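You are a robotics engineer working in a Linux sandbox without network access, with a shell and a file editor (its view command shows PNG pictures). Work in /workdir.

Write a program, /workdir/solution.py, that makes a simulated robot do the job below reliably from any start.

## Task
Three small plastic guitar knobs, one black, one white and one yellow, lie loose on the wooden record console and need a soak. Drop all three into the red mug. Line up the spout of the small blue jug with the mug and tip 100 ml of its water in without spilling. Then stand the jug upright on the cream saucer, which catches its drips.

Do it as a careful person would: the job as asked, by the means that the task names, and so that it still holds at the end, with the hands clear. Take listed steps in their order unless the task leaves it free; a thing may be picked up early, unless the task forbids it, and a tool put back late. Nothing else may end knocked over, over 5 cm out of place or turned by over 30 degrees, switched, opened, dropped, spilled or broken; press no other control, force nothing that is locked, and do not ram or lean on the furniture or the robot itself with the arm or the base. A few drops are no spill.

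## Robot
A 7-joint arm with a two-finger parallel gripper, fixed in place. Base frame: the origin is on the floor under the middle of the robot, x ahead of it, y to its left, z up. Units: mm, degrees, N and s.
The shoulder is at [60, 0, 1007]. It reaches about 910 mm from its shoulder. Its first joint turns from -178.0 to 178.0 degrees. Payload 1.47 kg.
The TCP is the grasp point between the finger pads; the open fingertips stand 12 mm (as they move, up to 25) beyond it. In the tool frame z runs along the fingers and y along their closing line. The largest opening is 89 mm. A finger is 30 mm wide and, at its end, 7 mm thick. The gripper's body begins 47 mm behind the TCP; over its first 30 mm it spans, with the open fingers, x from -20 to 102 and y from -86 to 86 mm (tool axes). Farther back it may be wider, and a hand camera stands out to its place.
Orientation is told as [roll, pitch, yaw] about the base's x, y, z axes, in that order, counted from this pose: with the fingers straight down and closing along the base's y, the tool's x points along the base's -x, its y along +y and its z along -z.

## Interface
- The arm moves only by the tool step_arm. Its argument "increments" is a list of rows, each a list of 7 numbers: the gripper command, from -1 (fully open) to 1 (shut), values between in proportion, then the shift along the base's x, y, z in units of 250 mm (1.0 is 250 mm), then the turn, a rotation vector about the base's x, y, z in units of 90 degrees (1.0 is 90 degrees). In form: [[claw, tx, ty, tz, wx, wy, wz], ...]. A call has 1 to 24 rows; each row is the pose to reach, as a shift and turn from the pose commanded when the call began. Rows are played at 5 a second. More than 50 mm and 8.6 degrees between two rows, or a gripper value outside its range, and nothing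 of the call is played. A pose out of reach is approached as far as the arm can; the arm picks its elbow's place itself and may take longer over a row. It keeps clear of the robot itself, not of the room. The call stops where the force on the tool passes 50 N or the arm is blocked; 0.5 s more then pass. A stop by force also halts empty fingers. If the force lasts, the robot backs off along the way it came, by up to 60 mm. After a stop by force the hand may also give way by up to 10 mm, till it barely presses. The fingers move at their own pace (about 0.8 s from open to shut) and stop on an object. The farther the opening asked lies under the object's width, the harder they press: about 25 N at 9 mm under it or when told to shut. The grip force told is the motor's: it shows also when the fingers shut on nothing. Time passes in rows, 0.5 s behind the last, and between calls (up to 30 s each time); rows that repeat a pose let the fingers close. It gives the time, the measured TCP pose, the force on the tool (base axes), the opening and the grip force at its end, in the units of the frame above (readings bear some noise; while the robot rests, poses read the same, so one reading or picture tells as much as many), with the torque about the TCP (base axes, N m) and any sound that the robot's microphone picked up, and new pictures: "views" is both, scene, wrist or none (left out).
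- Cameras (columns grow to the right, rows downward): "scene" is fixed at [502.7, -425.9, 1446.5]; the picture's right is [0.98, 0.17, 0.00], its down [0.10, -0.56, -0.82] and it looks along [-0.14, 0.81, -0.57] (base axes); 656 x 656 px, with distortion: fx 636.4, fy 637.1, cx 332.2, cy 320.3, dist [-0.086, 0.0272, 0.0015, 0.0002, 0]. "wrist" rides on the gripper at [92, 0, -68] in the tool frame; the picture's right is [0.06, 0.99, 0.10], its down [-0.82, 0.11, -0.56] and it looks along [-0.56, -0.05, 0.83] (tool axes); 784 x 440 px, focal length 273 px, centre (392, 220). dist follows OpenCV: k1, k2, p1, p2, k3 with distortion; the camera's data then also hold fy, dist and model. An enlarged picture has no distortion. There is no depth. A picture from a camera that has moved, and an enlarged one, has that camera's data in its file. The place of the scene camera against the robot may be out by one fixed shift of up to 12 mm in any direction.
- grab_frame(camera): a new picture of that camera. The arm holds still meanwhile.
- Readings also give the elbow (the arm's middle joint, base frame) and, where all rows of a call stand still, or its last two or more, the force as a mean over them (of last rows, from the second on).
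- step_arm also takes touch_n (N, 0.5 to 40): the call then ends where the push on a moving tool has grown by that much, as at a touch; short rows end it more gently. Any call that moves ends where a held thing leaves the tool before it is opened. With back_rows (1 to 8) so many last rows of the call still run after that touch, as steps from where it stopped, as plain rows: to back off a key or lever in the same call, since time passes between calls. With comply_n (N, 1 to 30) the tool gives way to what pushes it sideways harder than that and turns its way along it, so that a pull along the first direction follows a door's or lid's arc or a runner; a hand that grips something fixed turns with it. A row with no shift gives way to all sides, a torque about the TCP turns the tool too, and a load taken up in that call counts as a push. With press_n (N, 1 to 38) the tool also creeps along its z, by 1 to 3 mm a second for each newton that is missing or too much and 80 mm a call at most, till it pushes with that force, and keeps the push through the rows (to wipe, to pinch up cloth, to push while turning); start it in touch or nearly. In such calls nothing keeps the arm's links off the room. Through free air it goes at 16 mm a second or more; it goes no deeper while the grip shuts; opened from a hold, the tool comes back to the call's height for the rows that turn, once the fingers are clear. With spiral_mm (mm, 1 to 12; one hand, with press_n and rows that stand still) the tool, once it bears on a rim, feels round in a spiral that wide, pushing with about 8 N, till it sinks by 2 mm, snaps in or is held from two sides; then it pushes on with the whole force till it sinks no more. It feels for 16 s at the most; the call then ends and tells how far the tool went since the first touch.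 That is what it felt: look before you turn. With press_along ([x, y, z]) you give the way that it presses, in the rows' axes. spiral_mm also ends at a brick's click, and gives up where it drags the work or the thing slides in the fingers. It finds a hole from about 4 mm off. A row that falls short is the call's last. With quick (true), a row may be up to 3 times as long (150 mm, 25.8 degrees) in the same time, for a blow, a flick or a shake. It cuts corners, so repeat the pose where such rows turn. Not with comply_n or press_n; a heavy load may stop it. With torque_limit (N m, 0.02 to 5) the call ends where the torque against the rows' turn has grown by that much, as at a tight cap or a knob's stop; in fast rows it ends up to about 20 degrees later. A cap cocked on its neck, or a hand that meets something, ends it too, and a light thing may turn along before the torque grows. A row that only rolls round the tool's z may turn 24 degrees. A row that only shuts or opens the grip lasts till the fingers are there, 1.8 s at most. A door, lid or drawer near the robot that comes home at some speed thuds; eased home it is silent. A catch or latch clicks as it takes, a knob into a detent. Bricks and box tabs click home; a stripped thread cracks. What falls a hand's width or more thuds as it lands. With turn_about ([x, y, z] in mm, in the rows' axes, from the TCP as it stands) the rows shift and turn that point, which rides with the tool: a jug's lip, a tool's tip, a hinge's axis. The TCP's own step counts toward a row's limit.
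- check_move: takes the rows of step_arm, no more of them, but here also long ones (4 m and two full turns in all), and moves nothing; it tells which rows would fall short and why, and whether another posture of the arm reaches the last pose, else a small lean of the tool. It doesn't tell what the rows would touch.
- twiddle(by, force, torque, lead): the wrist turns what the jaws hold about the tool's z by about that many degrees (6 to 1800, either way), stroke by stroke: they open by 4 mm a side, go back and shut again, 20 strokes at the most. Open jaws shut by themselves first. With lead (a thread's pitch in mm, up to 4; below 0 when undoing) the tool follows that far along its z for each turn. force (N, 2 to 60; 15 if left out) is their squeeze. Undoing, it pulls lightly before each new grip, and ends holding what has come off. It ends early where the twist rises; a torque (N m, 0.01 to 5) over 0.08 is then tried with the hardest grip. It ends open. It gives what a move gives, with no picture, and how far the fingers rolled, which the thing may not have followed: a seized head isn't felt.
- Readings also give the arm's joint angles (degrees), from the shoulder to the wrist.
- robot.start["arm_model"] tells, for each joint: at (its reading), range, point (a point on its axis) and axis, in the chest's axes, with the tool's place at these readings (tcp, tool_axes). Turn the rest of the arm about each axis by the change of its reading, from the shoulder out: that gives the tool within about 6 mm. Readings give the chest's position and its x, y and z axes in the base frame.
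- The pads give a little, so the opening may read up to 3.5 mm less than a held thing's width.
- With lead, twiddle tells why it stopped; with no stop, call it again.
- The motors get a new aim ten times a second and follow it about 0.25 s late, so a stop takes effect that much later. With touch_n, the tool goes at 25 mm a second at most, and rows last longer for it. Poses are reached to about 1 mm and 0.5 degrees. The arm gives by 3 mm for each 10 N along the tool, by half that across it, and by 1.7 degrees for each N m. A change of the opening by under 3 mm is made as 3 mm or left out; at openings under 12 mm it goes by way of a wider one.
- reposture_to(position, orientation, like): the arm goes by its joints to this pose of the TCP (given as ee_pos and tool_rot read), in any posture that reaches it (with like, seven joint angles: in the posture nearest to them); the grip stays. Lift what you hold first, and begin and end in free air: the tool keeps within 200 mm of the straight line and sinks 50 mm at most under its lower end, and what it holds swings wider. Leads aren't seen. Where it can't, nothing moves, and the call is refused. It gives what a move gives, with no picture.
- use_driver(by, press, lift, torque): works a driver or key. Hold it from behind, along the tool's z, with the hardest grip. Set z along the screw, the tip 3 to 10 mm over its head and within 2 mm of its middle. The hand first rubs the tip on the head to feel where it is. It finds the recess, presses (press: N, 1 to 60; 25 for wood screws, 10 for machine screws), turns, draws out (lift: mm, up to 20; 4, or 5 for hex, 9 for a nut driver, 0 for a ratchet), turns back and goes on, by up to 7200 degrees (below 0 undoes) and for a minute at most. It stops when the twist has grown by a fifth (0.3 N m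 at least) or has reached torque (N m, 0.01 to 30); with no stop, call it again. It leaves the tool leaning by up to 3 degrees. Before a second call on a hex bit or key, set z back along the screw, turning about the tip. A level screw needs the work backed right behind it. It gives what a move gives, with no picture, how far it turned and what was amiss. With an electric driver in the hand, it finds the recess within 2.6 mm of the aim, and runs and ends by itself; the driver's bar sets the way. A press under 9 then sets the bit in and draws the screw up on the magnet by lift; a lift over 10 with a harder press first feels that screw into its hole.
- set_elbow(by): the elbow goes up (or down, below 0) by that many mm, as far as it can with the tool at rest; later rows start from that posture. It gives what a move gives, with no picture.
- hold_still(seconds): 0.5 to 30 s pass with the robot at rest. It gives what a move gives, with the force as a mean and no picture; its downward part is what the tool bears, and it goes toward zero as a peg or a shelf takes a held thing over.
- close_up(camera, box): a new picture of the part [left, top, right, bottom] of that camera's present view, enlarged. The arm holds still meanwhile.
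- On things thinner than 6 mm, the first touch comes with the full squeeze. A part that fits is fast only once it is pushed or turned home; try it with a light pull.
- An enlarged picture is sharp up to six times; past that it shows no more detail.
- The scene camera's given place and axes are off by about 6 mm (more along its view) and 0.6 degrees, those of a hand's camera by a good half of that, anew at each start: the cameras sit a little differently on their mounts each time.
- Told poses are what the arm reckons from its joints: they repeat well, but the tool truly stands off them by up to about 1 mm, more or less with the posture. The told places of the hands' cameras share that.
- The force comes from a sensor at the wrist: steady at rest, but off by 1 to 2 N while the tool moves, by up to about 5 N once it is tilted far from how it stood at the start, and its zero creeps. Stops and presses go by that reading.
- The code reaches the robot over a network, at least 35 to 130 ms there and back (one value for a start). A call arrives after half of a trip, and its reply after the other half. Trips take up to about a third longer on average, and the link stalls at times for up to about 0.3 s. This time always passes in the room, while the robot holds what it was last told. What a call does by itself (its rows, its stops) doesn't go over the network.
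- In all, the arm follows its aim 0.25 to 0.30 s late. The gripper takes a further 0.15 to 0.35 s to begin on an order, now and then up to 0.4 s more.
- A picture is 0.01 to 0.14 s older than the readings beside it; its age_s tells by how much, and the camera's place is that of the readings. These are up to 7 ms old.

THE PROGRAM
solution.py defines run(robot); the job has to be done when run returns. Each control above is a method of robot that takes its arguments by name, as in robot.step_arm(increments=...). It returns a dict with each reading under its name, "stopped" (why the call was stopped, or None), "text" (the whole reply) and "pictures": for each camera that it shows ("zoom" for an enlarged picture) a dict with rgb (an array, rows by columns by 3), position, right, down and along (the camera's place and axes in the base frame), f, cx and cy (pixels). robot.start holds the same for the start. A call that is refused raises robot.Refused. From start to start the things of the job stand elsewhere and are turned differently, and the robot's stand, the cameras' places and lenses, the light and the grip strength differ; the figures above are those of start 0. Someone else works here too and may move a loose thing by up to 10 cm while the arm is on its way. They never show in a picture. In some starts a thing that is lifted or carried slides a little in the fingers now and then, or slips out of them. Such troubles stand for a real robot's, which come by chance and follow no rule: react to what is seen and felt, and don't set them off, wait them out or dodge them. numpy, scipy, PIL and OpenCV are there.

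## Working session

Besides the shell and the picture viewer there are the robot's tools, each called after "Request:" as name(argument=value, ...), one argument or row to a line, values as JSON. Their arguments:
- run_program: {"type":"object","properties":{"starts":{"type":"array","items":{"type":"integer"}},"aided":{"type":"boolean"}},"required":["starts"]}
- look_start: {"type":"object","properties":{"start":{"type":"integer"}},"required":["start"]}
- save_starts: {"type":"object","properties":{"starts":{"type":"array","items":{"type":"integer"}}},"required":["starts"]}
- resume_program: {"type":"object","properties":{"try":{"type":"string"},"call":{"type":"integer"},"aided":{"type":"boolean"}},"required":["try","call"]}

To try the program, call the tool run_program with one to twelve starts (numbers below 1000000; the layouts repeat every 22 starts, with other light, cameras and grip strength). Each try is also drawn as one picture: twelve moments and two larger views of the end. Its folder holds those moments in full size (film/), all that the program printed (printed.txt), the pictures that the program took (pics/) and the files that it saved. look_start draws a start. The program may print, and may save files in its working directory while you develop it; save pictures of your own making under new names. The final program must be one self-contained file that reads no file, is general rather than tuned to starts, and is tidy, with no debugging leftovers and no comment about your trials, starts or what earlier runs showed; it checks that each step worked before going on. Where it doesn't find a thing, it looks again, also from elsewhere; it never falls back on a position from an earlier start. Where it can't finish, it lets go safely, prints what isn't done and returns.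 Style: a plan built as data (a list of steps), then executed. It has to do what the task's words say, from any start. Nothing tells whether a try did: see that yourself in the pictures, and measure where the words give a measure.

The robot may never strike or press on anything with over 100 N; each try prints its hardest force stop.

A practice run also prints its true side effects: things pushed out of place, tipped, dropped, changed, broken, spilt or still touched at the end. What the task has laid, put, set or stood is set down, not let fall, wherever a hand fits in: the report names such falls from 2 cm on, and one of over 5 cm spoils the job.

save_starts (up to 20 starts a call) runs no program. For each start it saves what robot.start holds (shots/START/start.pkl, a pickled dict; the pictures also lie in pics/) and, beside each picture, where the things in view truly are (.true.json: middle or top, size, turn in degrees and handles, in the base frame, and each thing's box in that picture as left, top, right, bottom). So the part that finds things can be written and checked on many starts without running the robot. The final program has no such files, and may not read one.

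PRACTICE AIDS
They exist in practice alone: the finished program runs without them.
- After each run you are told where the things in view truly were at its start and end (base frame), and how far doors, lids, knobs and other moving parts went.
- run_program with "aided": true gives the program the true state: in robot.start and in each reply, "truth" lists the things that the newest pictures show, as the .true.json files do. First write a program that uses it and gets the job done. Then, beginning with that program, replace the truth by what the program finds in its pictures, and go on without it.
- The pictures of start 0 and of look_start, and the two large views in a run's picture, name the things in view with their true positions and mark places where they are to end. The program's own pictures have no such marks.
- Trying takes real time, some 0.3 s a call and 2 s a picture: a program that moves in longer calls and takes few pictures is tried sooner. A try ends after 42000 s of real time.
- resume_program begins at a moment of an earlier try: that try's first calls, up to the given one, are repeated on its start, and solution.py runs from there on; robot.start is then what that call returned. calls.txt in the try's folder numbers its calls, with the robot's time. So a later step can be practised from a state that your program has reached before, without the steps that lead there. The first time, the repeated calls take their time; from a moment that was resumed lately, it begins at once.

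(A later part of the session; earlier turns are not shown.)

```bash
cd /workdir && cat src/40_views.py src/45_shapes.py src/48_water.py
```

```text
# ---------------------------------------------------------------- pictures

def ramp(values, zero, one):
    return np.clip((values - zero) / (one - zero), 0, 1)


# How much each pixel looks like a material, from the logarithms of red, green and blue.
LOOKS = {
    "blue": lambda r, g, b: ramp(b - r, -0.05, 0.3),
    "bluish": lambda r, g, b: ramp(b - r, -0.5, 0.5),
    "red": lambda r, g, b: ramp(r - g, 1.0, 1.5),
    "wood": lambda r, g, b: ramp(r - g, 0.24, 0.44) * ramp(r - g, 1.4, 1.1) * ramp(g, 4.6, 4.2),
    "black": lambda r, g, b: 0.6 * g - 1.5 * r,
    "grey": lambda r, g, b: 0.8 * (g + b) - 1.3 * r,
    "casing": lambda r, g, b: ramp(r - g, 0.42, 0.2) * ramp(g, 4.5, 4.1) * ramp(b - r, 0.35, 0.2),
    "white": lambda r, g, b: ramp(g, 4.0, 4.8) * ramp(b - g, -0.95, -0.7) * ramp(b - r, 0.2, 0.05),
    "yellow": lambda r, g, b: ramp(g - b, 0.7, 1.2) * ramp(r - g, 0.8, 0.6) * ramp(g, 3.5, 4.0),
    "pale": lambda r, g, b: 0.7 * b,
    "golden": lambda r, g, b: 1.3 * g - b,
    "water": lambda r, g, b: r - b + 0.2 * g,
}
UNSEEN = -100.0
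DEPTH_CELL = 4  # pixels


class Camera:
    """Holds how a camera truly stands against its told place: a shift and a turn in its own axes."""

    def __init__(self, name, doubt):
        self.name, self.doubt, self.error = name, doubt, np.zeros(6)


def small_move(values):
    return pose(values[:3]) @ turn(*values[3:])


def camera_frame(data):
    axes = np.stack([data["right"], data["down"], data["along"]], 1)
    return pose(data["position"], Rotation.from_matrix(axes).as_matrix())


class View:
    """One picture with its camera's data. The robot's own parts, given as balls, hide what is behind them."""

    def __init__(self, data, camera, balls):
        self.camera, self.told = camera, camera_frame(data)
        self.focal = np.array([data["f"], data.get("fy", data["f"])])
        self.middle = np.array([data["cx"], data["cy"]]) - 0.5
        self.distortion = data.get("dist")
        self.rgb = cv2.GaussianBlur(np.asarray(data["rgb"], np.float32), (0, 0), 0.8)
        self.size = np.array(self.rgb.shape[1::-1])
        self.maps = {}
        pixels = np.stack(np.meshgrid(*(np.arange(DEPTH_CELL / 2, n, DEPTH_CELL) for n in self.size)), -1)
        rays = np.dstack([(pixels - self.middle) / self.focal, np.ones(pixels.shape[:2])]) @ self.frame[:3, :3].T
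        self.rays = rays / length(rays)[..., None]
        along = self.rays @ (balls[:, :3] - self.eye).T
        inside = balls[:, 3] ** 2 + along ** 2 - length(balls[:, :3] - self.eye) ** 2
        near = along - np.sqrt(np.abs(inside))
        self.depths = np.where((inside > 0) & (near > 0), near, FAR).min(-1)

    @property
    def frame(self):
        return self.told @ small_move(self.camera.error)

    @property
    def eye(self):
        return self.frame[:3, 3]

    def behind(self, room):
        """This view, with the room hiding what is behind it too."""
        view = copy.copy(self)
        view.depths = np.minimum(self.depths, room.depths(self.eye, self.rays))
        return view

    def shows(self, points, pixels):
        cells = np.clip(pixels[..., ::-1] // DEPTH_CELL, 0, np.subtract(self.depths.shape, 1)).astype(int)
        inside = ((pixels > 2) & (pixels < self.size - 3)).all(-1)
        return inside & (length(points - self.eye) < self.depths[cells[..., 0], cells[..., 1]])

    def project(self, points):
        frame = self.frame
        local = (points - frame[:3, 3]) @ frame[:3, :3]
        x, y = (local[..., i] / np.maximum(local[..., 2], 1.0) for i in (0, 1))
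        if self.distortion is not None:
            k1, k2, p1, p2, k3 = self.distortion
            x, y = np.clip(x, -2, 2), np.clip(y, -2, 2)
            r = np.minimum(x * x + y * y, 1.2)
            radial = 1 + r * (k1 + r * (k2 + r * k3))
            x, y = (x * radial + 2 * p1 * x * y + p2 * (r + 2 * x * x),
                    y * radial + 2 * p2 * x * y + p1 * (r + 2 * y * y))
        return np.stack([x, y], -1) * self.focal + self.middle

    def scale(self, points):
        """Pixels for each mm at these points."""
        return self.focal[0] / np.maximum((points - self.eye) @ self.frame[:3, 2], 1.0)

    def read(self, look, pixels):
        """A look at these pixels; 0 outside the picture."""
        if look not in self.maps:
            self.maps[look] = np.float32(LOOKS[look](*np.moveaxis(np.log(self.rgb + 4), 2, 0)))
        return ndimage.map_coordinates(self.maps[look], [pixels[..., 1], pixels[..., 0]], order=1)

    def sample(self, look, points):
        """A look at these points in the room; UNSEEN at those that the view doesn't show."""
        pixels = self.project(points)
        return np.where(self.shows(points, pixels), self.read(look, pixels), UNSEEN)

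    def colours(self, pixels):
        return cv2.remap(self.rgb, np.float32(pixels), None, cv2.INTER_CUBIC, borderMode=cv2.BORDER_REPLICATE)


# Points that should have a look (or lack it, with a weight under 0), and a test of which ones count from an eye.
Patch = namedtuple("Patch", "look weight points counts", defaults=[None])


def match(patches, frames, views):
    """How well the views show the patches at each of the frames. What no view shows scores 0."""
    score = np.zeros(len(frames))
    for patch in patches:
        points = apply(frames, patch.points)
        total, seen = np.zeros((2,) + points.shape[:2])
        for view in views:
            values = view.sample(patch.look, points)
            shown = values > UNSEEN
            if patch.counts:
                shown &= patch.counts(patch.points, apply(np.linalg.inv(frames), [view.eye]) - patch.points)
            total += shown * (values - 0.5)
            seen += shown
        score += patch.weight * 2 * (total / (seen + 0.3)).mean(1)
    return score


def grid(*spans):
    return np.array(list(itertools.product(*(np.atleast_1d(span) for span in spans))), float)


def frames_at(points, yaws=(0.0,)):
    frames = np.tile([turn(z=yaw) for yaw in yaws], (len(points), 1, 1))
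    frames[:, :3, 3] = np.repeat(points, len(yaws), axis=0)
    return frames


def best_match(patches, frames, views):
    score = match(patches, frames, views)
    return frames[score.argmax()], score.max()


# ---------------------------------------------------------------- finding the console

USUAL_TABLE_HEIGHT = 760.0
MIXER_ROWS = -52.0 * np.arange(5)
CONSOLE_AREAS = [
    Patch("wood", 1.5, grid(np.linspace(-45, 440, 7), np.linspace(75, 420, 5), 0)),
    Patch("casing", 1.0, grid([-15, 60, 120, 215, 262], [25, -25, -130, -235], 55)),
    Patch("casing", 0.7, grid([-15, 70, 180, 300], [480, 520, 680], 130)),
    Patch("wood", 0.5, grid([330, 430], [20, -60, -250], 0)),
]
CONSOLE_DETAILS = [
    Patch("red", 0.5, grid(240, MIXER_ROWS, 67)),
    Patch("blue", 0.5, grid(196, MIXER_ROWS, 67)),
    Patch("white", 0.3, grid([0, 152], MIXER_ROWS, 67)),
    Patch("casing", 0.5, grid(np.linspace(-20, 260, 8), [30, 36], 55)),
    Patch("casing", 0.5, grid(np.linspace(-25, 90, 6), [465, 471], 130)),
]
CONSOLE_FOUND = 1.6


def settle_console(console, views):
    """Moves the console's frame in ever finer steps to where it fits the views best."""
    pivot, score = pose((170, 0, 0)), 0.0
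    for step in (12, 7, 4, 2):
        span = step * np.arange(-3, 4)
        trials = console @ pivot @ frames_at(grid(span, span, 0), span / 5) @ np.linalg.inv(pivot)
        console, score = best_match(CONSOLE_AREAS + CONSOLE_DETAILS, trials, views)
    return console, score


def find_console(views, shoulder):
    """The console's frame, tried for every way that the robot could stand before it, and its score."""
    stands = grid(np.arange(-560, -220, 35), np.arange(-200, 700, 35), -USUAL_TABLE_HEIGHT)
    frames = pose(shoulder * (1, 1, 0)) @ np.linalg.inv(frames_at(stands, np.arange(0, 360, 6)))
    best = np.argsort(-match(CONSOLE_AREAS, frames, views))[:10]
    return max((settle_console(frame, views) for frame in frames[best]), key=lambda found: found[1])


# ---------------------------------------------------------------- fitting outlines

def resample(line, count):
    line = np.array(line, float)
    run = np.concatenate([[0], np.cumsum(length(np.diff(line, axis=0)))])
    return PchipInterpolator(run, line)(np.linspace(0, run[-1], count))


def lathe(profile, rings):
    """Rings of points on a round body with a profile of (radius, height)."""
    return np.array([circle(radius, height, 120) for radius, height in resample(profile, rings)])


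def strap(line, width, thickness):
    """Rings of points on a handle along a line of (x, z)."""
    middles = np.insert(resample(line, 70), 1, 0.0, axis=1)
    along = np.gradient(middles, axis=0)
    outward = np.cross(along / length(along)[:, None], (0, 1, 0))
    section = circle(0.5, 0, 20)
    return middles[:, None] + thickness * section[:, :1] * outward[:, None] + width * section * (0, 1, 0)


def with_spout(body):
    pull = np.exp(-(azimuth(body) / 19.6) ** 2) * ramp(body[..., 2], 62, 100) ** 2
    return body + pull[..., None] * (8.6 * heading(azimuth(body)) - 0.4 * UP)


JUG_PROFILE = [(26.5, 0), (30.6, 10), (34.4, 21), (37.3, 35), (35.8, 48), (32.6, 62), (29.8, 76), (29.3, 88),
               (30.7, 96), (30.9, 98.7), (29.6, 100)]
JUG_HANDLE = [(-29.8, 81.3), (-45.2, 87.3), (-54.6, 85.7), (-63.6, 80.5), (-69.8, 71.1), (-71.1, 62.3),
              (-66.9, 51.1), (-58.4, 39.5), (-49.4, 31.4), (-35.3, 24.9)]
MUG_PROFILE = [(34.7, 0), (38, 4), (MUG_RADIUS, 50), (MUG_RADIUS, 94), (38.6, MUG_HEIGHT)]
MUG_HANDLE = [(37.5, 76), (50, 81.5), (61.5, 77), (69, 66), (71.3, 52), (65.5, 38.5), (57, 27.5), (47.5, 20), (37, 19)]
SAUCER_PROFILE = [(35, 0), (55, 6), (73.8, 16.5), (SAUCER_RADIUS, 18.5), (73.8, SAUCER_HEIGHT)]

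Shape = namedtuple("Shape", "looks parts")
SHAPES = {
    "mug": Shape(["red", "white"], [lathe(MUG_PROFILE, 70), strap(MUG_HANDLE, 14.3, 9)]),
    "jug": Shape(["bluish"], [with_spout(lathe(JUG_PROFILE, 100)), strap(JUG_HANDLE, 12.9, 8.7)]),
    "saucer": Shape(["white"], [lathe(SAUCER_PROFILE, 40)]),
}


def outline(parts, frame, view):
    """Points of the parts that lie on their outline in a view, and the outward way in the picture at each."""
    rings = [view.project(apply(frame, part)) for part in parts]
    flat = np.vstack([part.reshape(-1, 2) for part in rings])
    corner, zoom = flat.min(0), 280 / np.ptp(flat, axis=0).max()
    canvas = np.zeros((300, 300), np.uint8)
    for part in rings:
        drawn = np.rint((part - corner) * zoom + 10).astype(np.int32)
        for pair in np.concatenate([drawn[:-1], drawn[1:]], 1):
            cv2.fillConvexPoly(canvas, cv2.convexHull(pair), 1)
    spots = np.vstack(cv2.findContours(canvas, cv2.RETR_LIST, cv2.CHAIN_APPROX_NONE)[0])[::7, 0]
    slopes = np.stack(np.gradient(cv2.GaussianBlur(np.float32(canvas), (0, 0), 3))[::-1], -1)[spots[:, 1], spots[:, 0]]
    normals = -slopes / (length(slopes)[:, None] + 1e-9)
    nearest = KDTree((flat - corner) * zoom + 10).query(spots, 10)[1]
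    outermost = (flat[nearest] * normals[:, None]).sum(-1).argmax(1)
    return np.vstack([part.reshape(-1, 3) for part in parts])[nearest[np.arange(len(spots)), outermost]], normals


class Edges:
    """Where a view shows the outline of a shape, within a reach of where a frame puts it."""

    def __init__(self, shape, frame, view, reach):
        points, normals = outline(shape.parts, frame, view)
        placed = apply(frame, points)
        pixels, scale = view.project(placed), view.scale(placed)
        share = np.linspace(-1, 1, 41)
        span = np.maximum(reach * scale, 2.0)[:, None, None]
        lines = pixels[:, None] + share[:, None] * span * normals[:, None]
        near, far = ((span / 20 + extra) * normals[:, None] for extra in (0.5, 2.0 + 0.3 * scale.mean()))
        inner, outer = (np.max([view.read(look, lines + side) for look in shape.looks], 0) for side in (-far, far))
        contrast = inner - outer
        strength = length(view.colours(lines + near) - view.colours(lines - near)) * contrast * (1 - 0.4 * share ** 2)
        best = np.arange(len(points)), strength.argmax(1)
        shown = view.shows(placed, pixels) & view.shows(placed, lines[best] + far[:, 0])
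        found = shown & (contrast[best] > 0.25) & (np.abs(share[best[1]]) < 1)
        self.view, self.share = view, found.mean()
        self.points, self.normals, self.pixels = points[found], normals[found], lines[best][found]
        self.doubt = 0.6 + 0.3 * scale[found]

    def misfit(self, frame):
        return ((self.view.project(apply(frame, self.points)) - self.pixels) * self.normals).sum(1) / self.doubt


def solve(misfit, doubt):
    """The values, each expected within its doubt of zero, that leave the least misfit. Outliers count little."""
    def residuals(values):
        return np.concatenate([0.5 * np.arcsinh(misfit(values * doubt)), values])

    return least_squares(residuals, np.zeros(len(doubt)), method="lm", ftol=1e-4, xtol=1e-4).x * doubt


def fit_outline(shape, frame, views, reaches, doubt=(15, 15, 0, 0, 0, 15), pivot=np.eye(4)):
    """Moves a frame about a pivot till the shape's outline fits the views. Gives it and the last edges."""
    first, back = frame @ pivot, np.linalg.inv(pivot)
    for reach in reaches:
        edges = [Edges(shape, frame, view, reach) for view in views]
        move = solve(lambda values: np.concatenate([each.misfit(first @ small_move(values) @ back) for each in edges]),
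                     np.array(doubt, float))
        frame = first @ small_move(move) @ back
    return frame, edges


# ---------------------------------------------------------------- the water in the jug

JUG_INSIDE = resample([(21, 6), (25.5, 13), (29.6, 23), (33.3, 36), (33.3, 43), (30.6, 55), (29, 62), (26.7, 76),
                       (26.3, 88), (27.7, 100)], 500)
JUG_VOLUMES = np.interp(JUG_INSIDE[:, 1], [8, 23, 27, 35, 45, 51.2, 57.1, 70, 100], [0, 25, 37, 65, 103, 129.5, 148.5, 186, 260])
# What the jug keeps at a tilt, once the flow has ended.
KEPT_VOLUMES = [4, 19, 26, 34, 59, 102, 154, 187]
KEPT_TILTS = [92, 84, 80.5, 77.7, 70.3, 61.7, 50, 40]


def tilt_that_keeps(volume):
    return np.interp(volume, KEPT_VOLUMES, KEPT_TILTS)


def water_seen(view, jug):
    """The volume in an upright jug, from the level at which the grey water meets the blue wall, or None."""
    rings = np.array([circle(radius, height, 120) for radius, height in JUG_INSIDE])
    eye = apply(np.linalg.inv(jug), view.eye)
    shown = np.ones(rings.shape[:2], bool)
    for radius, height in JUG_INSIDE[-1:-140:-45]:
        passing = rings + (height - rings[..., 2:]) / (eye[2] - rings[..., 2:]) * (eye - rings)
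        shown &= (length(passing[..., :2]) < radius - 1) & (rings[..., 2] < height)
    placed = apply(jug, rings)
    shown &= view.shows(placed, view.project(placed))
    inner, outer = (view.read("water", view.project(apply(jug, rings * (k, k, 1)))) for k in (0.988, 1.012))
    score = ((inner - outer) * shown).sum(1) / (shown.sum(1) + 10)
    return JUG_VOLUMES[score.argmax()] if score.max() > 0.15 else None
```

```bash
cd /workdir && cat src/50_things.py src/55_scene.py
```

```text
# ---------------------------------------------------------------- finding the mug, the jug and the saucer

def facing(points, sights):
    return (sights * heading(azimuth(points))).sum(-1) / length(sights)


def outer_wall(points, sights):
    return facing(points, sights) > 0.15


def inner_wall(points, sights):
    return facing(points, sights) < -0.08


def beside_body(points, sights):
    passing = [points + (height - points[:, 2:]) / sights[..., 2:] * sights for height in range(0, 101, 20)]
    return length(np.array(passing)[..., :2]).min(0) > MUG_RADIUS + 2


def rings(*sizes, count=16):
    return np.vstack([circle(radius, height, count) for radius, height in sizes])


PATCHES = {
    "mug": [Patch("red", 4.0, rings((37, 14), (37, 80)), outer_wall), Patch("white", 1.1, rings((33, 89)), inner_wall)],
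    "jug": [Patch("blue", 3.2, rings((33, 26), (28, 85)), outer_wall), Patch("blue", 1.6, rings((26, 93)), inner_wall)],
    "saucer": [Patch("white", 2.0, rings((66, 15), (35, 7))), Patch("white", -1.0, rings((87, 12)))],
}
HANDLES = {name: [Patch(look, 1.0, np.insert(resample(line, 24), 1, 0.0, axis=1), beside_body)]
           for name, look, line in (("mug", "red", MUG_HANDLE), ("jug", "blue", JUG_HANDLE))}
# Scores: what a thing needs to count as found, what its last place gets in advance, and under what it is gone.
DISH_FOUND, KNOB_FOUND, HEAD_START, GONE = 0.7, 1.05, 0.5, -0.3


def fit_dish(name, frame, views):
    """A dish's exact frame from a rough one, and its edges in the views that show it."""
    shape = SHAPES[name]
    frame, edges = fit_outline(shape._replace(parts=shape.parts[:1]), frame, views, (12, 5), (8, 8, 0, 0, 0, 0))
    if name in HANDLES:
        turned = frame @ frames_at([(0, 0, 0)], np.arange(0, 360, 3))
        scores = match(HANDLES[name], turned, views)
        frame = turned[scores.argmax() if scores.max() > max(scores[0], 0) + 0.1 else 0]
        frame, edges = fit_outline(shape, frame, views, (5, 2.5), (5, 5, 0, 0, 0, 5))
    return frame, [each for each in edges if each.share > 0.3]


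def locate_dish(name, views, places, last):
    """A dish's frame, or None, and its edges. It keeps its last frame if the views don't speak against it."""
    frames = frames_at(places, [0.0 if last is None else azimuth(last[:3, 0])])
    frame, score = best_match(PATCHES[name], frames, views)
    stayed = -np.inf if last is None else match(PATCHES[name], last[None], views)[0]
    if stayed > GONE and (score < max(DISH_FOUND, stayed + HEAD_START) or distance(frame, last) < 12):
        frame = last
    elif score < DISH_FOUND:
        return None, []
    frame, edges = fit_dish(name, frame, views)
    return frame if edges else last if stayed > GONE else None, edges


# ---------------------------------------------------------------- finding the knobs

KNOB_LOOKS = {"black knob": ["black", "grey"], "white knob": ["white", "pale"], "yellow knob": ["yellow", "golden"]}
KNOB_FACE, KNOB_SURROUND = rings((4, 12), (9.5, 3), count=8), rings((22, 5), count=12)


def square(half, step):
    span = np.arange(-half, half + step / 2, step)
    return grid(span, span, 0)


def pooled(verdicts):
    """The mean of the views' scores, each given with where it counts. Few views leave it nearer to 0."""
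    scores, counts = np.swapaxes(verdicts, 0, 1)
    return (scores * counts).sum(0) / (counts.sum(0) + 0.3)


def spottiness(name, places, view):
    """How much a spot of the knob's colour stands out at each place, and where the view can tell."""
    look, around = KNOB_LOOKS[name][0], places[:, None] + KNOB_SURROUND
    face, pixels = np.sort(view.sample(look, places[:, None] + KNOB_FACE)), view.project(around)
    score = np.tanh(np.maximum(1.6 * (face[:, -7] - np.sort(view.read(look, pixels))[:, -3]) - 0.3, -0.4))
    return score, (face[:, 3] > UNSEEN) & ((score > 0) | (view.shows(around, pixels).sum(1) > 9))


def rim_contrast(name, places, view, margin):
    """The contrast all round the outline of a knob at each place, and whether the view shows its two sides."""
    outward, sights = circle(1, 0, 16), places - view.eye
    cap = ((KNOB_HEIGHT - 1) * sights / np.abs(sights[:, 2:]) * (1, 1, 0))[:, None] + 8 * outward
    rim = places[:, None] + UP + np.where((cap * outward).sum(-1)[..., None] > KNOB_RADIUS, cap, KNOB_RADIUS * outward)
    inner, outer = view.project(rim - margin * outward), view.project(rim + margin * outward)
    contrast = np.max([view.read(look, inner) - view.read(look, outer) for look in KNOB_LOOKS[name]], 0)
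    return contrast, view.shows(rim + 8 * UP, inner), view.shows(rim + 8 * UP, outer)


def roundness(name, places, view):
    """How well a knob's whole outline shows at each place, and where the view can tell."""
    contrast, inside, outside = rim_contrast(name, places, view, 2.5)
    score = np.maximum(4 * (np.tanh(np.maximum(contrast - 0.1, 0) / 0.35) * inside).mean(1) - 1.3, -1)
    return score, (score > 0) | ((inside & outside).mean(1) > 0.9)


def locate_knob(name, views, places, last, eager):
    """A knob's frame, or None, and whether it was seen. It keeps its last frame if the views don't speak against it."""
    spots = [] if last is None else [last[:3, 3]]
    scores = pooled([spottiness(name, places, view) for view in views])
    while len(spots) < 7 and scores.max() > 0:
        spots.append(places[scores.argmax()])
        scores[length(places - spots[-1]) < 16] = 0
    if not spots:
        return None, False
    trials = np.vstack([spot + square(10.5, 1.5) for spot in spots])
    scores = pooled([roundness(name, trials, view) for view in views])
    scores += HEAD_START * (eager if last is None else length(trials - spots[0]) < 8)
    if scores.max() < KNOB_FOUND:
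        hidden = last is not None and pooled([roundness(name, last[None, :3, 3], view) for view in views])[0] > GONE
        return last if hidden else None, False
    best = trials[[scores.argmax()]]
    trials = best + square(6, 0.75)
    sharpness = sum(max(roundness(name, best, view)[0][0], 0) * np.tanh(2 * rim_contrast(name, trials, view, 1.5)[0])
                    for view in views)
    return pose(trials[sharpness.mean(1).argmax()]), True


# ---------------------------------------------------------------- keeping track of the things

DISHES, KNOBS = tuple(SHAPES), tuple(KNOB_LOOKS)
SEARCHED_TOP = grid(np.arange(-66, 466, 6), np.arange(-60, 560, 6), 0)


def kind_of(name):
    return name.split()[-1]


class Scene:
    """Knows where the console and the things on its top are."""

    def __init__(self, kinematics, console):
        self.kinematics, self.console = kinematics, console
        self.frames, self.in_sight, self.taken = {}, set(), set()

    def room(self, *without):
        things = [(kind_of(name), frame) for name, frame in self.frames.items() if name not in without]
        return Room(self.kinematics, self.console, things)

    def places_for(self, name, room, spare=-3.0):
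        """The places on the console's top where there is room for a thing."""
        places = apply(self.console, SEARCHED_TOP)
        return places[room.gap(places[:, None], BULK[kind_of(name)][0][1], top_counts=False) > spare]

    def update(self, views, names=DISHES + KNOBS, eager=False):
        """Finds the things anew. One that is hidden keeps its frame; one that is gone loses it."""
        self.in_sight = set()
        for name in [name for name in names if name not in self.taken]:
            clear = [view.behind(self.room(name)) for view in views]
            places = self.places_for(name, self.room(*(set(self.frames) - self.in_sight)))
            last = self.frames.pop(name, None)
            frame, seen = (locate_knob(name, clear, places, last, eager) if name in KNOBS
                           else locate_dish(name, clear, places, last))
            if frame is not None:
                self.frames[name] = frame
            if seen:
                self.in_sight.add(name)

    def take(self, name):
        self.taken.add(name)
        return self.frames.pop(name)

    def agrees_with(self, frames):
        """Whether every thing that is known now stands where the frames have it."""
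        return all(name in frames and distance(frames[name], frame) < 7 and angle_between(frames[name], frame) < 7
                   for name, frame in self.frames.items())

    def calibrate(self, views):
        """Finds the cameras' errors and the console's height: those with which all views agree on the dishes."""
        self.update([view for view in views if view.camera.name == "wrist"], DISHES)
        pairs = [(name, view.behind(self.room(name))) for name in DISHES if name in self.frames for view in views]
        self.adjust([(name, edges) for name, view in pairs for edges in
                     locate_dish(name, [view], self.frames[name][:3, 3] + square(36, 4), self.frames[name])[1]])
        for reach in (4, 2.5):
            self.adjust([(name, Edges(SHAPES[name], self.frames[name], view, reach)) for name, view in pairs])
        self.console = settle_console(self.console, views)[0]

    def adjust(self, sightings):
        """Moves the cameras, the things and the top till they fit the sightings: pairs of a name and edges."""
        cameras = list({edges.view.camera.name: edges.view.camera for _, edges in sightings}.values())
        to_usual = USUAL_TABLE_HEIGHT - self.console[2, 3]

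        def frames_for(values):
            moves = values[1:].reshape(-1, 6)
            for camera, move in zip(cameras, moves):
                camera.error = move
            return {name: raised(frame @ small_move(move), to_usual + values[0])
                    for (name, frame), move in zip(self.frames.items(), moves[len(cameras):])}

        def misfit(values):
            frames = frames_for(values)
            return np.concatenate([edges.misfit(frames[name]) for name, edges in sightings])

        if sightings:
            doubts = [[10.0]] + [camera.doubt for camera in cameras] + [(20, 20, 0, 0, 0, 20)] * len(self.frames)
            values = solve(misfit, np.concatenate(doubts))
            self.frames, self.console = frames_for(values), raised(self.console, to_usual + values[0])
```

```bash
cd /workdir && cat src/60_arm.py src/70_planning.py
```

```text
# ---------------------------------------------------------------- moving the arm

NO_BALLS = np.empty((0, 4))
CAMERA_DOUBTS = {"scene": (8, 8, 10, 0.6, 0.6, 0.6), "wrist": (2.5, 2.5, 4.5, 0.3, 0.3, 0.3)}


class Arm:
    """Moves the robot, keeps its last readings and takes its pictures."""

    def __init__(self, robot):
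        self.robot, self.kinematics = robot, Kinematics(robot.start)
        self.cameras = {name: Camera(name, doubt) for name, doubt in CAMERA_DOUBTS.items()}
        self.note(robot.start)
        self.opening, self.load = self.width, NO_BALLS
        pictures = robot.start["pictures"]
        self.mount = np.linalg.inv(self.tool) @ camera_frame(pictures["wrist"])
        self.first_views = {name: self.view(name, pictures[name]) for name in self.cameras}

    def note(self, reply):
        axes = Rotation.from_euler("xyz", reply["tool_rot"], degrees=True).as_matrix() @ FINGERS_DOWN
        self.tool = self.aim = pose(reply["ee_pos"], axes)
        self.joints, self.width = np.array(reply["joint angles"]), reply["width"]
        return reply

    def balls(self):
        """The hand and what it holds, in the tool frame."""
        return np.vstack([hand_balls(self.width, self.mount), self.load])

    def view(self, name, data):
        balls = moved_balls(self.tool, self.balls()) + (0, 0, 0, 3)
        links = np.column_stack([self.kinematics.arm_balls(self.joints), ARM_RADII])
        return View(data, self.cameras[name], np.vstack([balls, links]))

    def picture(self, name):
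        return self.view(name, self.robot.grab_frame(camera=name)["pictures"][name])

    def close_up(self, name, points):
        """An enlarged picture of the part of a camera's view that holds the points."""
        whole = self.first_views[name]
        if name == "wrist":
            points = apply(whole.told @ np.linalg.inv(self.tool @ self.mount), points)
        pixels = np.clip(whole.project(points), 4, whole.size - 4)
        box = np.concatenate([pixels.min(0) - 4, pixels.max(0) + 4]).astype(int).tolist()
        return self.view(name, self.robot.close_up(camera=name, box=box)["pictures"]["zoom"])

    def play(self, rows, **options):
        """Goes through the poses, five a second. Tells why it ended early, or None."""
        for part in np.array_split(rows, -(-len(rows) // 24)):
            claw = np.full(len(part), np.clip(1 - 2 * self.opening / MAX_OPENING, -1, 1))
            shifts = (part[:, :3, 3] - self.aim[:3, 3]) / 250
            twists = Rotation.from_matrix(part[:, :3, :3] @ self.aim[:3, :3].T).as_rotvec(degrees=True) / 90
            increments = np.column_stack([claw, shifts, twists]).tolist()
            stopped = self.note(self.robot.step_arm(increments=increments, **options))["stopped"]
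            if stopped:
                return stopped
            if distance(self.tool, part[-1]) > 6 or angle_between(self.tool, part[-1]) > 3:
                raise Trouble("the arm fell short of its aim")
            self.aim = blend(part[-1], self.tool, 2)[0]
        return None

    def move(self, *poses, mm=14.0, degrees=5.0):
        """Goes in straight lines through the poses, by so much in each row at most."""
        stopped = self.play(densify([self.aim, *poses], mm, degrees))
        if stopped:
            raise Trouble(f"the arm stopped: {stopped}")

    def feel(self, *poses, newtons=3.0, mm=4.0):
        """Goes slowly through the poses, and tells whether a touch ended the move."""
        return self.play(densify([self.aim, *poses], mm, 2.0), touch_n=newtons) is not None

    def grip(self, opening):
        self.opening = opening
        self.play(np.array([self.aim, self.aim]))

    def rest(self, seconds):
        self.note(self.robot.hold_still(seconds=seconds))

    def swing(self, joints):
        """Goes by the joints to a posture."""
        tool = self.kinematics.forward(joints)[0]
        angles = Rotation.from_matrix(tool[:3, :3] @ FINGERS_DOWN).as_euler("xyz", degrees=True)
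        reply = self.robot.reposture_to(position=tool[:3, 3].tolist(), orientation=angles.tolist(), like=joints.tolist())
        if self.note(reply)["stopped"]:
            raise Trouble(f"the arm stopped: {reply['stopped']}")


# ---------------------------------------------------------------- planning moves

Option = namedtuple("Option", "cost index path postures")


def strain(values, least, ample):
    """The cost of running short of room along a path: none from `ample` up, endless under `least`."""
    each = np.where(values < least, np.inf, ramp(values, ample, least) ** 2)
    return each.max(-1) + each.mean(-1)


def rank_paths(room, paths, balls, joints=None, extra=0.0):
    """The options, best first, among paths (paths, steps, 4, 4) that are clear and in reach.

    Without a posture to begin in, each path is tried from several.
    """
    kinematics, paths = room.kinematics, np.asarray(paths)
    cost = extra + strain(room.hand_gap(paths, balls), 4, 20)
    index = np.argsort(cost)[:min(150, np.isfinite(cost).sum())]
    if len(index) and joints is None:
        joints, reached = kinematics.postures(paths[index, 0])
        index = index[reached]
    if not len(index):
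        return []
    postures, fine = kinematics.trace(joints, paths[index])
    cost = (cost[index] + strain(room.arm_gap(postures), 6, 50) + strain(kinematics.slack(postures), 2, 20)
            + np.abs(np.diff(postures, axis=1)).max(-1).sum(-1) / 600 + np.abs(postures[:, 0, 2]) / 400)
    return [Option(cost[i], index[i], paths[index[i]], postures[i])
            for i in np.argsort(cost) if fine[i] and np.isfinite(cost[i])]


def swing_costs(room, starts, ends, balls, laden):
    """The cost of going straight by the joints between postures, well over any loose thing."""
    share = np.linspace(0, 1, 25)[:, None]
    joints = starts[:, None] + share * (ends - starts)[:, None]
    tools = room.kinematics.forward(joints)[0]
    places = tools[..., :3, 3]
    over_things = (apply(tools, balls[:, :3])[..., 2] - balls[:, 3]).min(-1) - room.console[2, 3] - 90
    gap = np.minimum.reduce([room.hand_gap(tools, balls), room.arm_gap(joints), over_things])
    at_ends = np.minimum(gap[:, :1] + 0.15 * length(places - places[:, :1]),
                         gap[:, -1:] + 0.15 * length(places - places[:, -1:]))
    cost = strain(gap + np.maximum(28 - at_ends, 0), 18, 40) * 0.3
    cost += strain(places[..., 2] - places[:, [0, -1], 2].min(1, keepdims=True), -35, -10)
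    cost += strain(-length(places - places[:, :1] - share * (places[:, -1:] - places[:, :1])), -170, -120)
    if laden:
        cost += (room.loss_risk(places)[:, 1:] * length(np.diff(places, axis=1))).sum(1) / 40
    return cost + 0.3 + np.abs(ends - starts).max(1) / 300


def route(room, start, goal, balls, laden):
    """Postures that lead to the goal in clear, straight moves of the joints; empty if there are none."""
    if swing_costs(room, start[None], goal[None], balls, laden)[0] < 1.3:
        return [goal]
    kinematics, middle = room.kinematics, (start + goal) / 2
    shifts = grid([0, -80], 0, [40, 110]) @ room.console[:3, :3].T
    hubs = apply(room.console, grid([-60, 60, 180], [130, 250, 370], [180, 280]))
    seeds = np.repeat([start, goal, middle], [len(shifts), len(shifts), len(hubs)], axis=0)
    vias = kinematics.forward(seeds)[0]
    vias[:, :3, 3] = np.vstack([vias[:-len(hubs), :3, 3] + np.tile(shifts, (2, 1)), hubs])
    nodes, reached = kinematics.solve(seeds, vias, 12)
    nodes = np.vstack([start, goal, nodes[reached & (kinematics.slack(nodes) > 2)]])
    first, second = np.triu_indices(len(nodes), 1)
    costs = np.full((len(nodes),) * 2, np.inf)
    costs[first, second] = swing_costs(room, nodes[first], nodes[second], balls, laden)
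    toward_goal = dijkstra(costs, directed=False, indices=1, return_predecessors=True)[1]
    way, node = [], toward_goal[0]
    while node >= 0:
        way.append(nodes[node])
        node = toward_goal[node]
    return way


def looking_poses(eye, target, mount):
    """Tool poses that aim the hand's camera from the eye at the target, rolled all the way round."""
    sight = target - eye
    aimed = pose(eye) @ turn(z=azimuth(sight)) @ turn(y=np.degrees(np.arccos(sight[2] / length(sight))))
    return np.array([aimed @ turn(z=roll) @ np.linalg.inv(mount) for roll in range(0, 360, 15)])


# ---------------------------------------------------------------- planning for the knobs

KNOB_OPENING, NARROW_OPENING = 42.0, 32.0
KNOB_HOVER = 125.0
HAND_TURNS = grid(np.arange(0, 360, 15), [0, -12, 12, -23, 23, -33, 33], [0, -7, 7])
HAND_TURN_COSTS = (HAND_TURNS[:, 1] / 33) ** 2 + np.abs(HAND_TURNS[:, 2]) / 20


def knob_grasps(room, knob, mount, opening):
    """Ways down from over a knob to where the fingers would pinch its cap."""
    tip = fingertip_reach(16.0)
    grasps = np.array([pose(knob[:3, 3] + (5.5 + 0.07 * abs(pitch) + 0.2 * abs(roll)) * UP)
                       @ hand_turn(side, pitch, roll) @ pose((-np.clip(0.3 * pitch, -8, 8), 0, -tip))
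                       for side, pitch, roll in HAND_TURNS])
    paths = np.stack([raised(grasps, height) for height in (KNOB_HOVER, 90, 60, 30, 10, -4)], 1)
    return rank_paths(room, paths, hand_balls(opening, mount), extra=HAND_TURN_COSTS)


def knob_drops(room, mug, mount):
    """Ways down from over the mug to where the fingertips are just inside it."""
    upright = np.abs(HAND_TURNS[:, 1]) < 30
    drops = np.array([pose(mug[:3, 3] + (MUG_HEIGHT - 20 + 0.4 * abs(pitch)) * UP) @ hand_turn(side, pitch, roll)
                      @ pose((-0.15 * pitch, 0, -fingertip_reach(16.0))) for side, pitch, roll in HAND_TURNS[upright]])
    paths = np.stack([raised(drops, height) for height in (58, 30, 0)], 1)
    return rank_paths(room, paths, hand_balls(NARROW_OPENING, mount), extra=2 * HAND_TURN_COSTS[upright])


# ---------------------------------------------------------------- planning for the jug

LIP, HEEL = np.array([38.0, 0.0, 99.0]), np.array([-25.0, 0.0, 0.0])
SAUCER_WELL = (0.0, 0.0, 6.0)
JUG_LIFT = 112.0
SAFE_TILT = 38.0
CARRY_END = 21  # the pose of a carry's path at which its ending begins
JUG_OPENING, JUG_WIDTH = 32.0, 10.0
# The fingers pinch the jug's wall beside the handle: a pinch on the thin handle itself would let the jug swing.
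# A hold is the pinch's bearing from the spout, and how far the hand leans toward the handle.
HOLDS = grid([4, 12], [122, -122])
# A pouring style is the spout's direction, how much farther over the mug it goes, and how far it comes down first.
POUR_STYLES = grid(np.arange(0, 360, 7.5), [0, 10], [38, 6])


def wall_grip(lean, bearing):
    """The tool's pose in the jug's frame, with the camera on the handle's side."""
    side = np.sign(bearing)
    return turn(z=bearing) @ pose((25.5, 0, 86)) @ turn(y=2) @ hand_turn(90 * side, lean) @ pose((0, 0, -11))


def clear_of_jug(tool):
    """The way from a hold on the jug back out and up."""
    backed = tool @ pose((0, 0, -38))
    return np.array([tool, tool @ pose((0, 0, -19)), backed, raised(backed, 15), raised(backed, 30)])


def pouring_frame(mug, style, tilt):
    """The jug's frame at a tilt, with its lip over the mug and as low as its belly allows."""
    direction, ahead = style[:2]
    height = np.interp(tilt, [0, 20, 35, 50, 65, 80], [112, 82, 54, 37, 27, 20]) + ahead
    return pose(mug[:3, 3]) @ turn(z=direction) @ pose((ahead - 12, 0, MUG_HEIGHT + height)) @ turn(y=tilt) @ pose(-LIP)


def drawn_in(room, tool, height):
    """A pose higher up, and so much nearer to the robot that it takes no more reach."""
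    return pose(height * (UP - 0.45 * heading(azimuth(tool[:3, 3] - room.kinematics.shoulder)))) @ tool


def sweeps(first, last, bulges):
    """Ways to carry the jug between two tool poses that never tilt it sideways."""
    count = CARRY_END + 1
    share = np.arange(1, count + 1) / count
    short = wrap(azimuth(last[:3, 0]) - azimuth(first[:3, 0]))
    for swing in [short] + [short - 360 * np.sign(short)] * int(abs(short) > 50):
        way = blend(first, pose(last[:3, 3], (turn(z=-swing) @ last)[:3, :3]), count)
        way[:, :3, :3] = Rotation.from_rotvec(np.outer(swing * share, UP), degrees=True).as_matrix() @ way[:, :3, :3]
        for bulge in bulges:
            bent = way.copy()
            bent[:, :3, 3] += np.outer(np.sin(np.pi * share), bulge)
            yield bent, length(bulge) / 400


def carries(room, endings, balls, tool, joints):
    """Options that carry the jug from a pose to the beginning of one of the endings and on through it."""
    endings = sorted({ending.index: ending for ending in endings[::-1]}.values(), key=lambda ending: ending.cost)
    outward = turn(z=azimuth(tool[:3, 3] - room.kinematics.shoulder))
    for bulges, most in ((grid(0, 0, [0, 60]), 30), (grid([0, -80], [0, -90, 90], [0, 70]), 8)):
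        ways = [(np.concatenate([way, ending.path[1:]]), cost + ending.cost / 2, ending.index)
                for ending in endings[:most] for way, cost in sweeps(tool, ending.path[0], apply(outward, bulges))]
        if ways:
            paths, costs, indices = zip(*ways)
            options = rank_paths(room, paths, balls, joints, np.array(costs))
            if options:
                return [option._replace(index=indices[option.index]) for option in options]
    return []


def pours(room, mug, grip, balls, last_tilt):
    """Options that lower the jug to the mug and tip it. Their index is that of a pouring style."""
    paths = []
    for style in POUR_STYLES:
        tipping = [pouring_frame(mug, style, tilt) @ grip for tilt in np.linspace(SAFE_TILT, last_tilt, 8)]
        paths.append([drawn_in(room, tipping[0], style[2]), drawn_in(room, tipping[0], style[2] / 2), *tipping])
    return rank_paths(room, paths, balls, extra=POUR_STYLES[:, 1] / 20)


def landings(room, place, grip, balls):
    """Options that lower the jug onto a place. Where the reach is short, it comes down heel first."""
    styles = grid(np.arange(0, 360, 10), [0, 5, 9])
    stands = [pose(place) @ turn(z=direction) @ pose(HEEL - (lean / 2, 0, 0)) @ turn(y=-lean) @ pose(-HEEL) @ grip
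              for direction, lean in styles]
    paths = [[drawn_in(room, stand, 40), drawn_in(room, stand, 15), stand] for stand in stands]
    return rank_paths(room, paths, balls, extra=styles[:, 1] / 4)


def jug_grasps(scene, mount, last_tilt):
    """Ways down to the jug from which the pour and the saucer are in reach. Their index is that of a hold."""
    jug, mug, saucer = (scene.frames[name] for name in ("jug", "mug", "saucer"))
    room, beyond, options = scene.room("jug"), scene.room("jug", "saucer"), []
    for index, hold in enumerate(HOLDS):
        grip = wall_grip(*hold)
        balls = np.vstack([hand_balls(JUG_WIDTH, mount), moved_balls(np.linalg.inv(grip), JUG_BALLS)])
        way_in, way_up = clear_of_jug(jug @ grip)[::-1], blend(jug @ grip, raised(jug @ grip, JUG_LIFT), 4)
        grasps = rank_paths(room, [np.concatenate([way_in, way_up])], hand_balls(JUG_OPENING, mount))
        tippings = pours(room, mug, grip, balls, last_tilt)
        stands = landings(beyond, apply(saucer, SAUCER_WELL), grip, balls)
        for grasp in grasps[:3]:
            costs = [pour.cost + stand.cost
                     for pour in carries(room, tippings, balls, way_up[-1], grasp.postures[-1])[:7:3]
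                     for stand in carries(beyond, stands, balls, pour.path[CARRY_END], pour.postures[CARRY_END])]
            if costs:
                options.append(Option(grasp.cost + min(costs) + hold[0] / 20, index, way_in, grasp.postures))
        if any(option.cost < 3 for option in options):
            break
    return options
```

```bash
cd /workdir && cat src/80_job.py
```

```text
# ---------------------------------------------------------------- getting about and looking

# Where the hand's camera looks from, what it looks at (console frame), and the side that it should be on.
LOOKOUTS = [((70, 250, 370), (190, 250, 0), 0), ((150, 110, 290), (180, 220, 0), -90),
            ((150, 400, 310), (180, 290, 0), 90), ((-30, 330, 270), (20, 250, 0), 60),
            ((300, 250, 260), (280, 250, 0), 0), ((-30, 170, 270), (20, 250, 0), -60)]
JUG_MOUTH = rings((42, 100), (40, 35))
WHOLE_JUG = np.vstack([JUG_MOUTH, (-82, 0, 80), (-82, 0, 50)])


class Worker:
    """Moves about over the console, and keeps an eye on the things there and in the hand."""

    def __init__(self, robot):
        self.refused, self.arm = robot.Refused, Arm(robot)
        self.scene = None
        self.held = None   # the name of what is in the hand
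        self.grip = None   # the tool's pose in the frame of the held jug

    def travel(self, options):
        """Goes to the beginning of the best option that has a clear way to it, and returns that option."""
        arm = self.arm
        for option in sorted(options, key=lambda each: each.cost + abs(each.postures[0] - arm.joints).max() / 400)[:8]:
            way = route(self.scene.room(), arm.joints, option.postures[0], arm.balls(), self.held is not None)
            try:
                for posture in way:
                    arm.swing(posture)
            except self.refused:
                continue
            if way:
                return option
        raise Trouble("there is no clear way")

    def carry(self, room, endings):
        """Carries the jug to the beginning of the best ending, and returns that ending for the grip as it then is."""
        arm = self.arm
        options = carries(room, endings, arm.balls(), arm.tool, arm.joints)
        if not options:
            raise Trouble("there is no clear way for the jug")
        jugs = options[0].path @ np.linalg.inv(self.grip)
        arm.move(*options[0].path[:CARRY_END + 1], degrees=4)
        self.watch_jug()
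        return options[0]._replace(path=jugs[CARRY_END:] @ self.grip)

    def carry_over(self, place, *ignored):
        room = self.scene.room(*ignored)
        return self.carry(room, landings(room, place, self.grip, self.arm.balls()))

    def check_hold(self):
        if self.arm.width < 5:
            raise Trouble(f"the {self.held} isn't between the fingers")

    def held_jug(self):
        return self.arm.tool @ np.linalg.inv(self.grip)

    def watch_jug(self):
        """Sees how the jug sits in the fingers now. Tells whether it could be made out."""
        arm = self.arm
        self.check_hold()
        jug, arm.load = self.held_jug(), NO_BALLS
        pinch = turn(z=azimuth(self.grip[:3, 3])) @ pose((0, 0, 86))
        view = arm.close_up("wrist", apply(jug, WHOLE_JUG))
        fitted, (edges,) = fit_outline(SHAPES["jug"], jug, [view], (10, 6, 3, 1.5), (1.5, 2, 4, 6, 1.5, 5), pinch)
        seen = edges.share > 0.2
        if seen:
            self.grip = np.linalg.inv(fitted) @ arm.tool
        arm.load = moved_balls(np.linalg.inv(self.grip), JUG_BALLS)
        return seen

    def overview(self):
        return self.arm.close_up("scene", apply(self.scene.console, grid(*FREE_TOP.T, [0, 100])))

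    def look(self, *names):
        self.scene.update([self.arm.picture("wrist"), self.overview()], names or DISHES + KNOBS)

    def look_from(self, eye, target, side):
        arm, console = self.arm, self.scene.console
        if self.held == "jug":
            self.carry_over(apply(console, (*eye[:2], JUG_LIFT)))
        else:
            tools = looking_poses(apply(console, eye), apply(console, target), arm.mount)
            askew = np.abs(wrap(azimuth(tools[:, :3, 1]) + 90 - azimuth(console[:3, 0]) - side)) / 90
            self.travel(rank_paths(self.scene.room(), tools[:, None], arm.balls() + (0, 0, 0, 20), extra=askew))
        return arm.picture("wrist")

    def look_into(self, name, aside, used=()):
        """A close-up into a dish from so far beside its axis, and not from the eyes already used."""
        arm, dish = self.arm, self.scene.frames[name]
        eyes = [eye for eye in apply(dish, circle(aside, 240, 12)) if all(length(eye - old) > 50 for old in used)]
        tools = np.concatenate([looking_poses(eye, apply(dish, (0, 0, 80)), arm.mount) for eye in eyes])
        leaning = 3 * (1 + tools[:, 2, 2])
        self.travel(rank_paths(self.scene.room(), tools[:, None], arm.balls() + (0, 0, 0, 12), extra=leaning))
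        return arm.close_up("wrist", apply(dish, JUG_MOUTH))

    def missing(self, *names):
        """Looks from one lookout after another till the things are found, and returns those that aren't."""
        scene, views = self.scene, []
        for lookout in LOOKOUTS:
            if set(names) <= set(scene.frames) | scene.taken:
                break
            with contextlib.suppress(Trouble):
                views.append(self.look_from(*lookout))
            scene.update(views[-3:] + [self.overview()], eager=len(views) >= 3)
        return [name for name in names if name not in set(scene.frames) | scene.taken]

    def find(self, *names):
        for name in self.missing(*names):
            raise Trouble(f"the {name} is nowhere to be seen")

    def approach(self, name, go):
        """Goes to hover at a thing till a new look finds all as it was planned for. Returns the option to follow."""
        scene = self.scene
        for _ in range(4):
            self.find(name, *DISHES)
            planned = dict(scene.frames)
            option = go(planned[name])
            self.look()
            if {name, *DISHES} <= set(scene.frames) | scene.taken and scene.agrees_with(planned):
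                return option._replace(path=scene.frames[name] @ np.linalg.inv(planned[name]) @ option.path)
        raise Trouble(f"the {name} doesn't stay put")

    def confirm(self, name):
        """Looks once more, at the last moment, whether a thing still stands where it stood."""
        before = self.scene.frames[name]
        self.look(name)
        if name not in self.scene.frames or distance(before, self.scene.frames[name]) > 7:
            raise Trouble(f"the {name} isn't where it was")


# ---------------------------------------------------------------- the job

class Job(Worker):
    """The steps of the job. Each one checks its result, and can be begun again after a trouble."""

    def __init__(self, robot):
        super().__init__(robot)
        self.water = None   # ml in the jug before the pour
        self.slipped_over_mug = set()

    def survey(self):
        arm, views = self.arm, list(self.arm.first_views.values())
        for twist in (0, 50, -100):
            if twist:
                arm.move(arm.tool @ turn(z=twist))
                views = [arm.picture(name) for name in arm.cameras]
            console, score = find_console(views, arm.kinematics.shoulder)
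            if score > CONSOLE_FOUND:
                break
        else:
            raise Trouble("the console is nowhere to be seen")
        self.scene = Scene(arm.kinematics, console)
        views = [self.look_from(*lookout) for lookout in LOOKOUTS[:3]] + [self.overview()]
        self.scene.calibrate(views)
        self.scene.update(views)
        self.find(*DISHES, *KNOBS)

    def hover_over_knob(self, name, knob):
        arm = self.arm
        for opening in (KNOB_OPENING, NARROW_OPENING):
            options = knob_grasps(self.scene.room(name), knob, arm.mount, opening)
            if options:
                if not self.held:
                    arm.grip(opening)
                return self.travel(options)
        raise Trouble(f"the fingers don't fit round the {name}")

    def take_knob(self, name):
        arm = self.arm
        path = self.approach(name, lambda knob: self.hover_over_knob(name, knob)).path
        arm.move(path[0], raised(path[-1], 26))
        if not arm.feel(raised(path[-1], -12)) or arm.tool[2, 3] > path[-1][2, 3] + 6:
            raise Trouble(f"the fingers didn't come down on the top beside the {name}")
        arm.move(raised(arm.tool, 6.5))
        arm.grip(0.0)
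        self.held = name
        self.scene.take(name)
        self.check_hold()
        arm.move(path[0])

    def drop_knob(self, name):
        arm = self.arm
        if name in self.slipped_over_mug and self.missing(name):
            self.scene.taken.add(name)
            return
        if not self.held:
            self.take_knob(name)
        path = self.approach("mug", lambda mug: self.travel(knob_drops(self.scene.room("mug"), mug, arm.mount))).path
        arm.move(raised(path[-1], 40))
        if arm.feel(path[-1], newtons=4) and distance(arm.tool, path[-1]) > 12:
            raise Trouble("the fingers met something on their way into the mug")
        self.confirm("mug")
        self.check_hold()
        arm.grip(NARROW_OPENING)
        self.held = None
        arm.move(path[0])

    def water_in_jug(self):
        """The volume in the standing jug, once two looks from different sides agree on it."""
        volumes, eyes = [], []
        for _ in range(5):
            self.find("jug")
            view = self.look_into("jug", 80, eyes[-2:])
            eyes.append(view.eye)
            jug, (edges,) = fit_outline(SHAPES["jug"], self.scene.frames["jug"], [view], (8, 3, 1.5), (9, 9, 2, 0, 0, 9))
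            volume = water_seen(view, jug) if edges.share > 0.5 else None
            if volume is None:
                self.look()
                continue
            for other in volumes:
                if abs(volume - other) < 8:
                    return (volume + other) / 2
            volumes.append(volume)
        raise Trouble("the water's level in the jug can't be made out")

    def gauge_water(self):
        self.arm.grip(MAX_OPENING)
        self.water = self.water_in_jug()

    def take_jug(self, last_tilt):
        arm = self.arm
        arm.grip(JUG_OPENING)
        option = self.approach("jug", lambda _: self.travel(jug_grasps(self.scene, arm.mount, last_tilt)))
        arm.move(*option.path[:3], mm=9)
        if arm.feel(option.path[-1], newtons=4):
            raise Trouble("the fingers met something on their way to the jug's wall")
        arm.grip(0.0)
        self.held, self.grip = "jug", wall_grip(*HOLDS[option.index])
        stood = self.scene.take("jug")
        if abs(arm.width - JUG_WIDTH) > 4.5 or not self.watch_jug() or angle_between(stood, self.held_jug()) > 15:
            arm.grip(JUG_OPENING)
            self.release()
            raise Trouble("the fingers didn't shut on the jug's wall as planned")
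        arm.move(raised(option.path[-1], JUG_LIFT), mm=10)
        self.watch_jug()

    def tip(self, mug, style, tilt, pace):
        """Turns the jug about its lip over the mug to a tilt, by so many degrees in each row."""
        now = tilt_of(self.held_jug())
        tilts = np.linspace(now, tilt, int(abs(tilt - now) / pace) + 2)
        self.arm.move(*(pouring_frame(mug, style, each) @ self.grip for each in tilts), degrees=3)

    def pour(self, volume):
        arm, scene = self.arm, self.scene
        first_tilt, last_tilt = tilt_that_keeps([self.water, self.water - volume])
        if not self.held:
            self.take_jug(last_tilt)
        option = self.approach("mug", lambda mug: self.carry(
            scene.room(), pours(scene.room(), mug, self.grip, arm.balls(), last_tilt)))
        mug, style = scene.frames["mug"], POUR_STYLES[option.index]
        arm.move(*option.path[:3], mm=8)
        try:
            for tilt in (first_tilt - 6, (first_tilt + last_tilt) / 2):
                self.tip(mug, style, tilt, 0.8)
                self.confirm("mug")
                self.watch_jug()
            for _ in range(3):
                self.tip(mug, style, last_tilt, 0.6)
                arm.rest(4)
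                self.watch_jug()
                if tilt_of(self.held_jug()) > last_tilt - 1.2:
                    return
            raise Trouble("the jug keeps sagging in the fingers")
        finally:
            self.tip(mug, style, SAFE_TILT, 2.5)
            arm.move(drawn_in(scene.room(), arm.aim, style[2]))

    def land_jug(self, path, *under):
        """Lowers the jug till it stands, makes sure of what should be under it, and lets go."""
        arm = self.arm
        arm.move(*path[:2], mm=8)
        if not arm.feel(raised(path[-1], 4), raised(path[-1], -10), mm=2.5) or distance(arm.tool, path[-1]) > 8:
            raise Trouble("the jug didn't come to stand where it should")
        for name in under:
            self.confirm(name)
        jug = self.held_jug()
        arm.grip(JUG_OPENING)
        self.release()
        self.scene.frames["jug"] = pose(jug[:3, 3]) @ turn(z=azimuth(jug[:3, 0]))
        arm.move(*clear_of_jug(arm.tool), mm=9)

    def stand_jug(self):
        if not self.held:
            self.take_jug(SAFE_TILT)
        option = self.approach("saucer", lambda saucer: self.carry_over(apply(saucer, SAUCER_WELL), "saucer"))
        self.land_jug(option.path, "saucer")
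        self.look()
        self.find("jug", "saucer")
        if distance(self.scene.frames["jug"], self.scene.frames["saucer"]) > 20:
            raise Trouble("the jug stands off the saucer's middle")

    def check_pour(self, volume):
        self.arm.grip(MAX_OPENING)
        poured = self.water - self.water_in_jug()
        print(f"The jug held {self.water:.0f} ml; {poured:.0f} ml went into the mug.")

    def withdraw(self):
        self.look_from(*LOOKOUTS[0])

    def release(self):
        """Notes that what was held is back on the top."""
        self.scene.taken.discard(self.held)
        self.held, self.arm.load = None, NO_BALLS

    def recover(self):
        """After a trouble: notes what the hand has lost, rises over the things and looks at them anew."""
        arm, scene = self.arm, self.scene
        arm.rest(1.0)
        if self.held and arm.width < 5:
            mug = scene.frames.get("mug")
            if mug is not None and length((apply(arm.tool, (0, 0, 20)) - mug[:3, 3])[:2]) < MUG_RADIUS + 40:
                self.slipped_over_mug.add(self.held)
            self.release()
        balls = moved_balls(arm.tool, arm.balls())
        arm.move(raised(arm.tool, max(scene.console[2, 3] + JUG_LIFT - (balls[:, 2] - balls[:, 3]).min(), 0)), mm=10)
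        self.look()

    def let_go(self):
        """Sets what the hand holds down on the nearest free place."""
        arm, scene = self.arm, self.scene
        places = scene.places_for(self.held, scene.room(), spare=45)
        places = places[scene.room().loss_risk(places) == 0]
        for place in places[np.argsort(length(places - arm.tool[:3, 3]))][::40]:
            with contextlib.suppress(Trouble, self.refused):
                if self.held == "jug":
                    self.land_jug(self.carry_over(place).path)
                elif self.held:
                    path = self.hover_over_knob(self.held, pose(place)).path
                    arm.feel(path[-1])
                    arm.grip(NARROW_OPENING)
                    self.release()
                    arm.move(path[0])

    def attempt(self, step):
        """Does a step, more than once if need be. Returns None, or the last trouble if it never worked."""
        for _ in range(step.tries):
            try:
                return step.action(self, *step.arguments)
            except (Trouble, self.refused) as trouble:
                reason = str(trouble)
                print(f"Trying to {step.words}: {reason}.")
            if self.scene:
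                with contextlib.suppress(Trouble, self.refused):
                    self.recover()
        return reason


POURED_VOLUME = 100.0
Step = namedtuple("Step", "words action arguments tries", defaults=[(), 3])
PLAN = [
    Step("find the things on the console", Job.survey),
    *(Step(f"drop the {name} into the mug", Job.drop_knob, (name,), tries=7) for name in KNOBS),
    Step("see how much water the jug holds", Job.gauge_water),
    Step("pour the water into the mug", Job.pour, (POURED_VOLUME,), tries=5),
    Step("stand the jug on the saucer", Job.stand_jug, tries=4),
    Step("check how much was poured", Job.check_pour, (POURED_VOLUME,), tries=1),
    Step("draw the hand clear", Job.withdraw),
]


def run(robot):
    job = Job(robot)
    for number, step in enumerate(PLAN):
        if job.attempt(step):
            if job.held:
                job.let_go()
            print("Not done: " + "; ".join(each.words for each in PLAN[number:]) + ".")
            return
```

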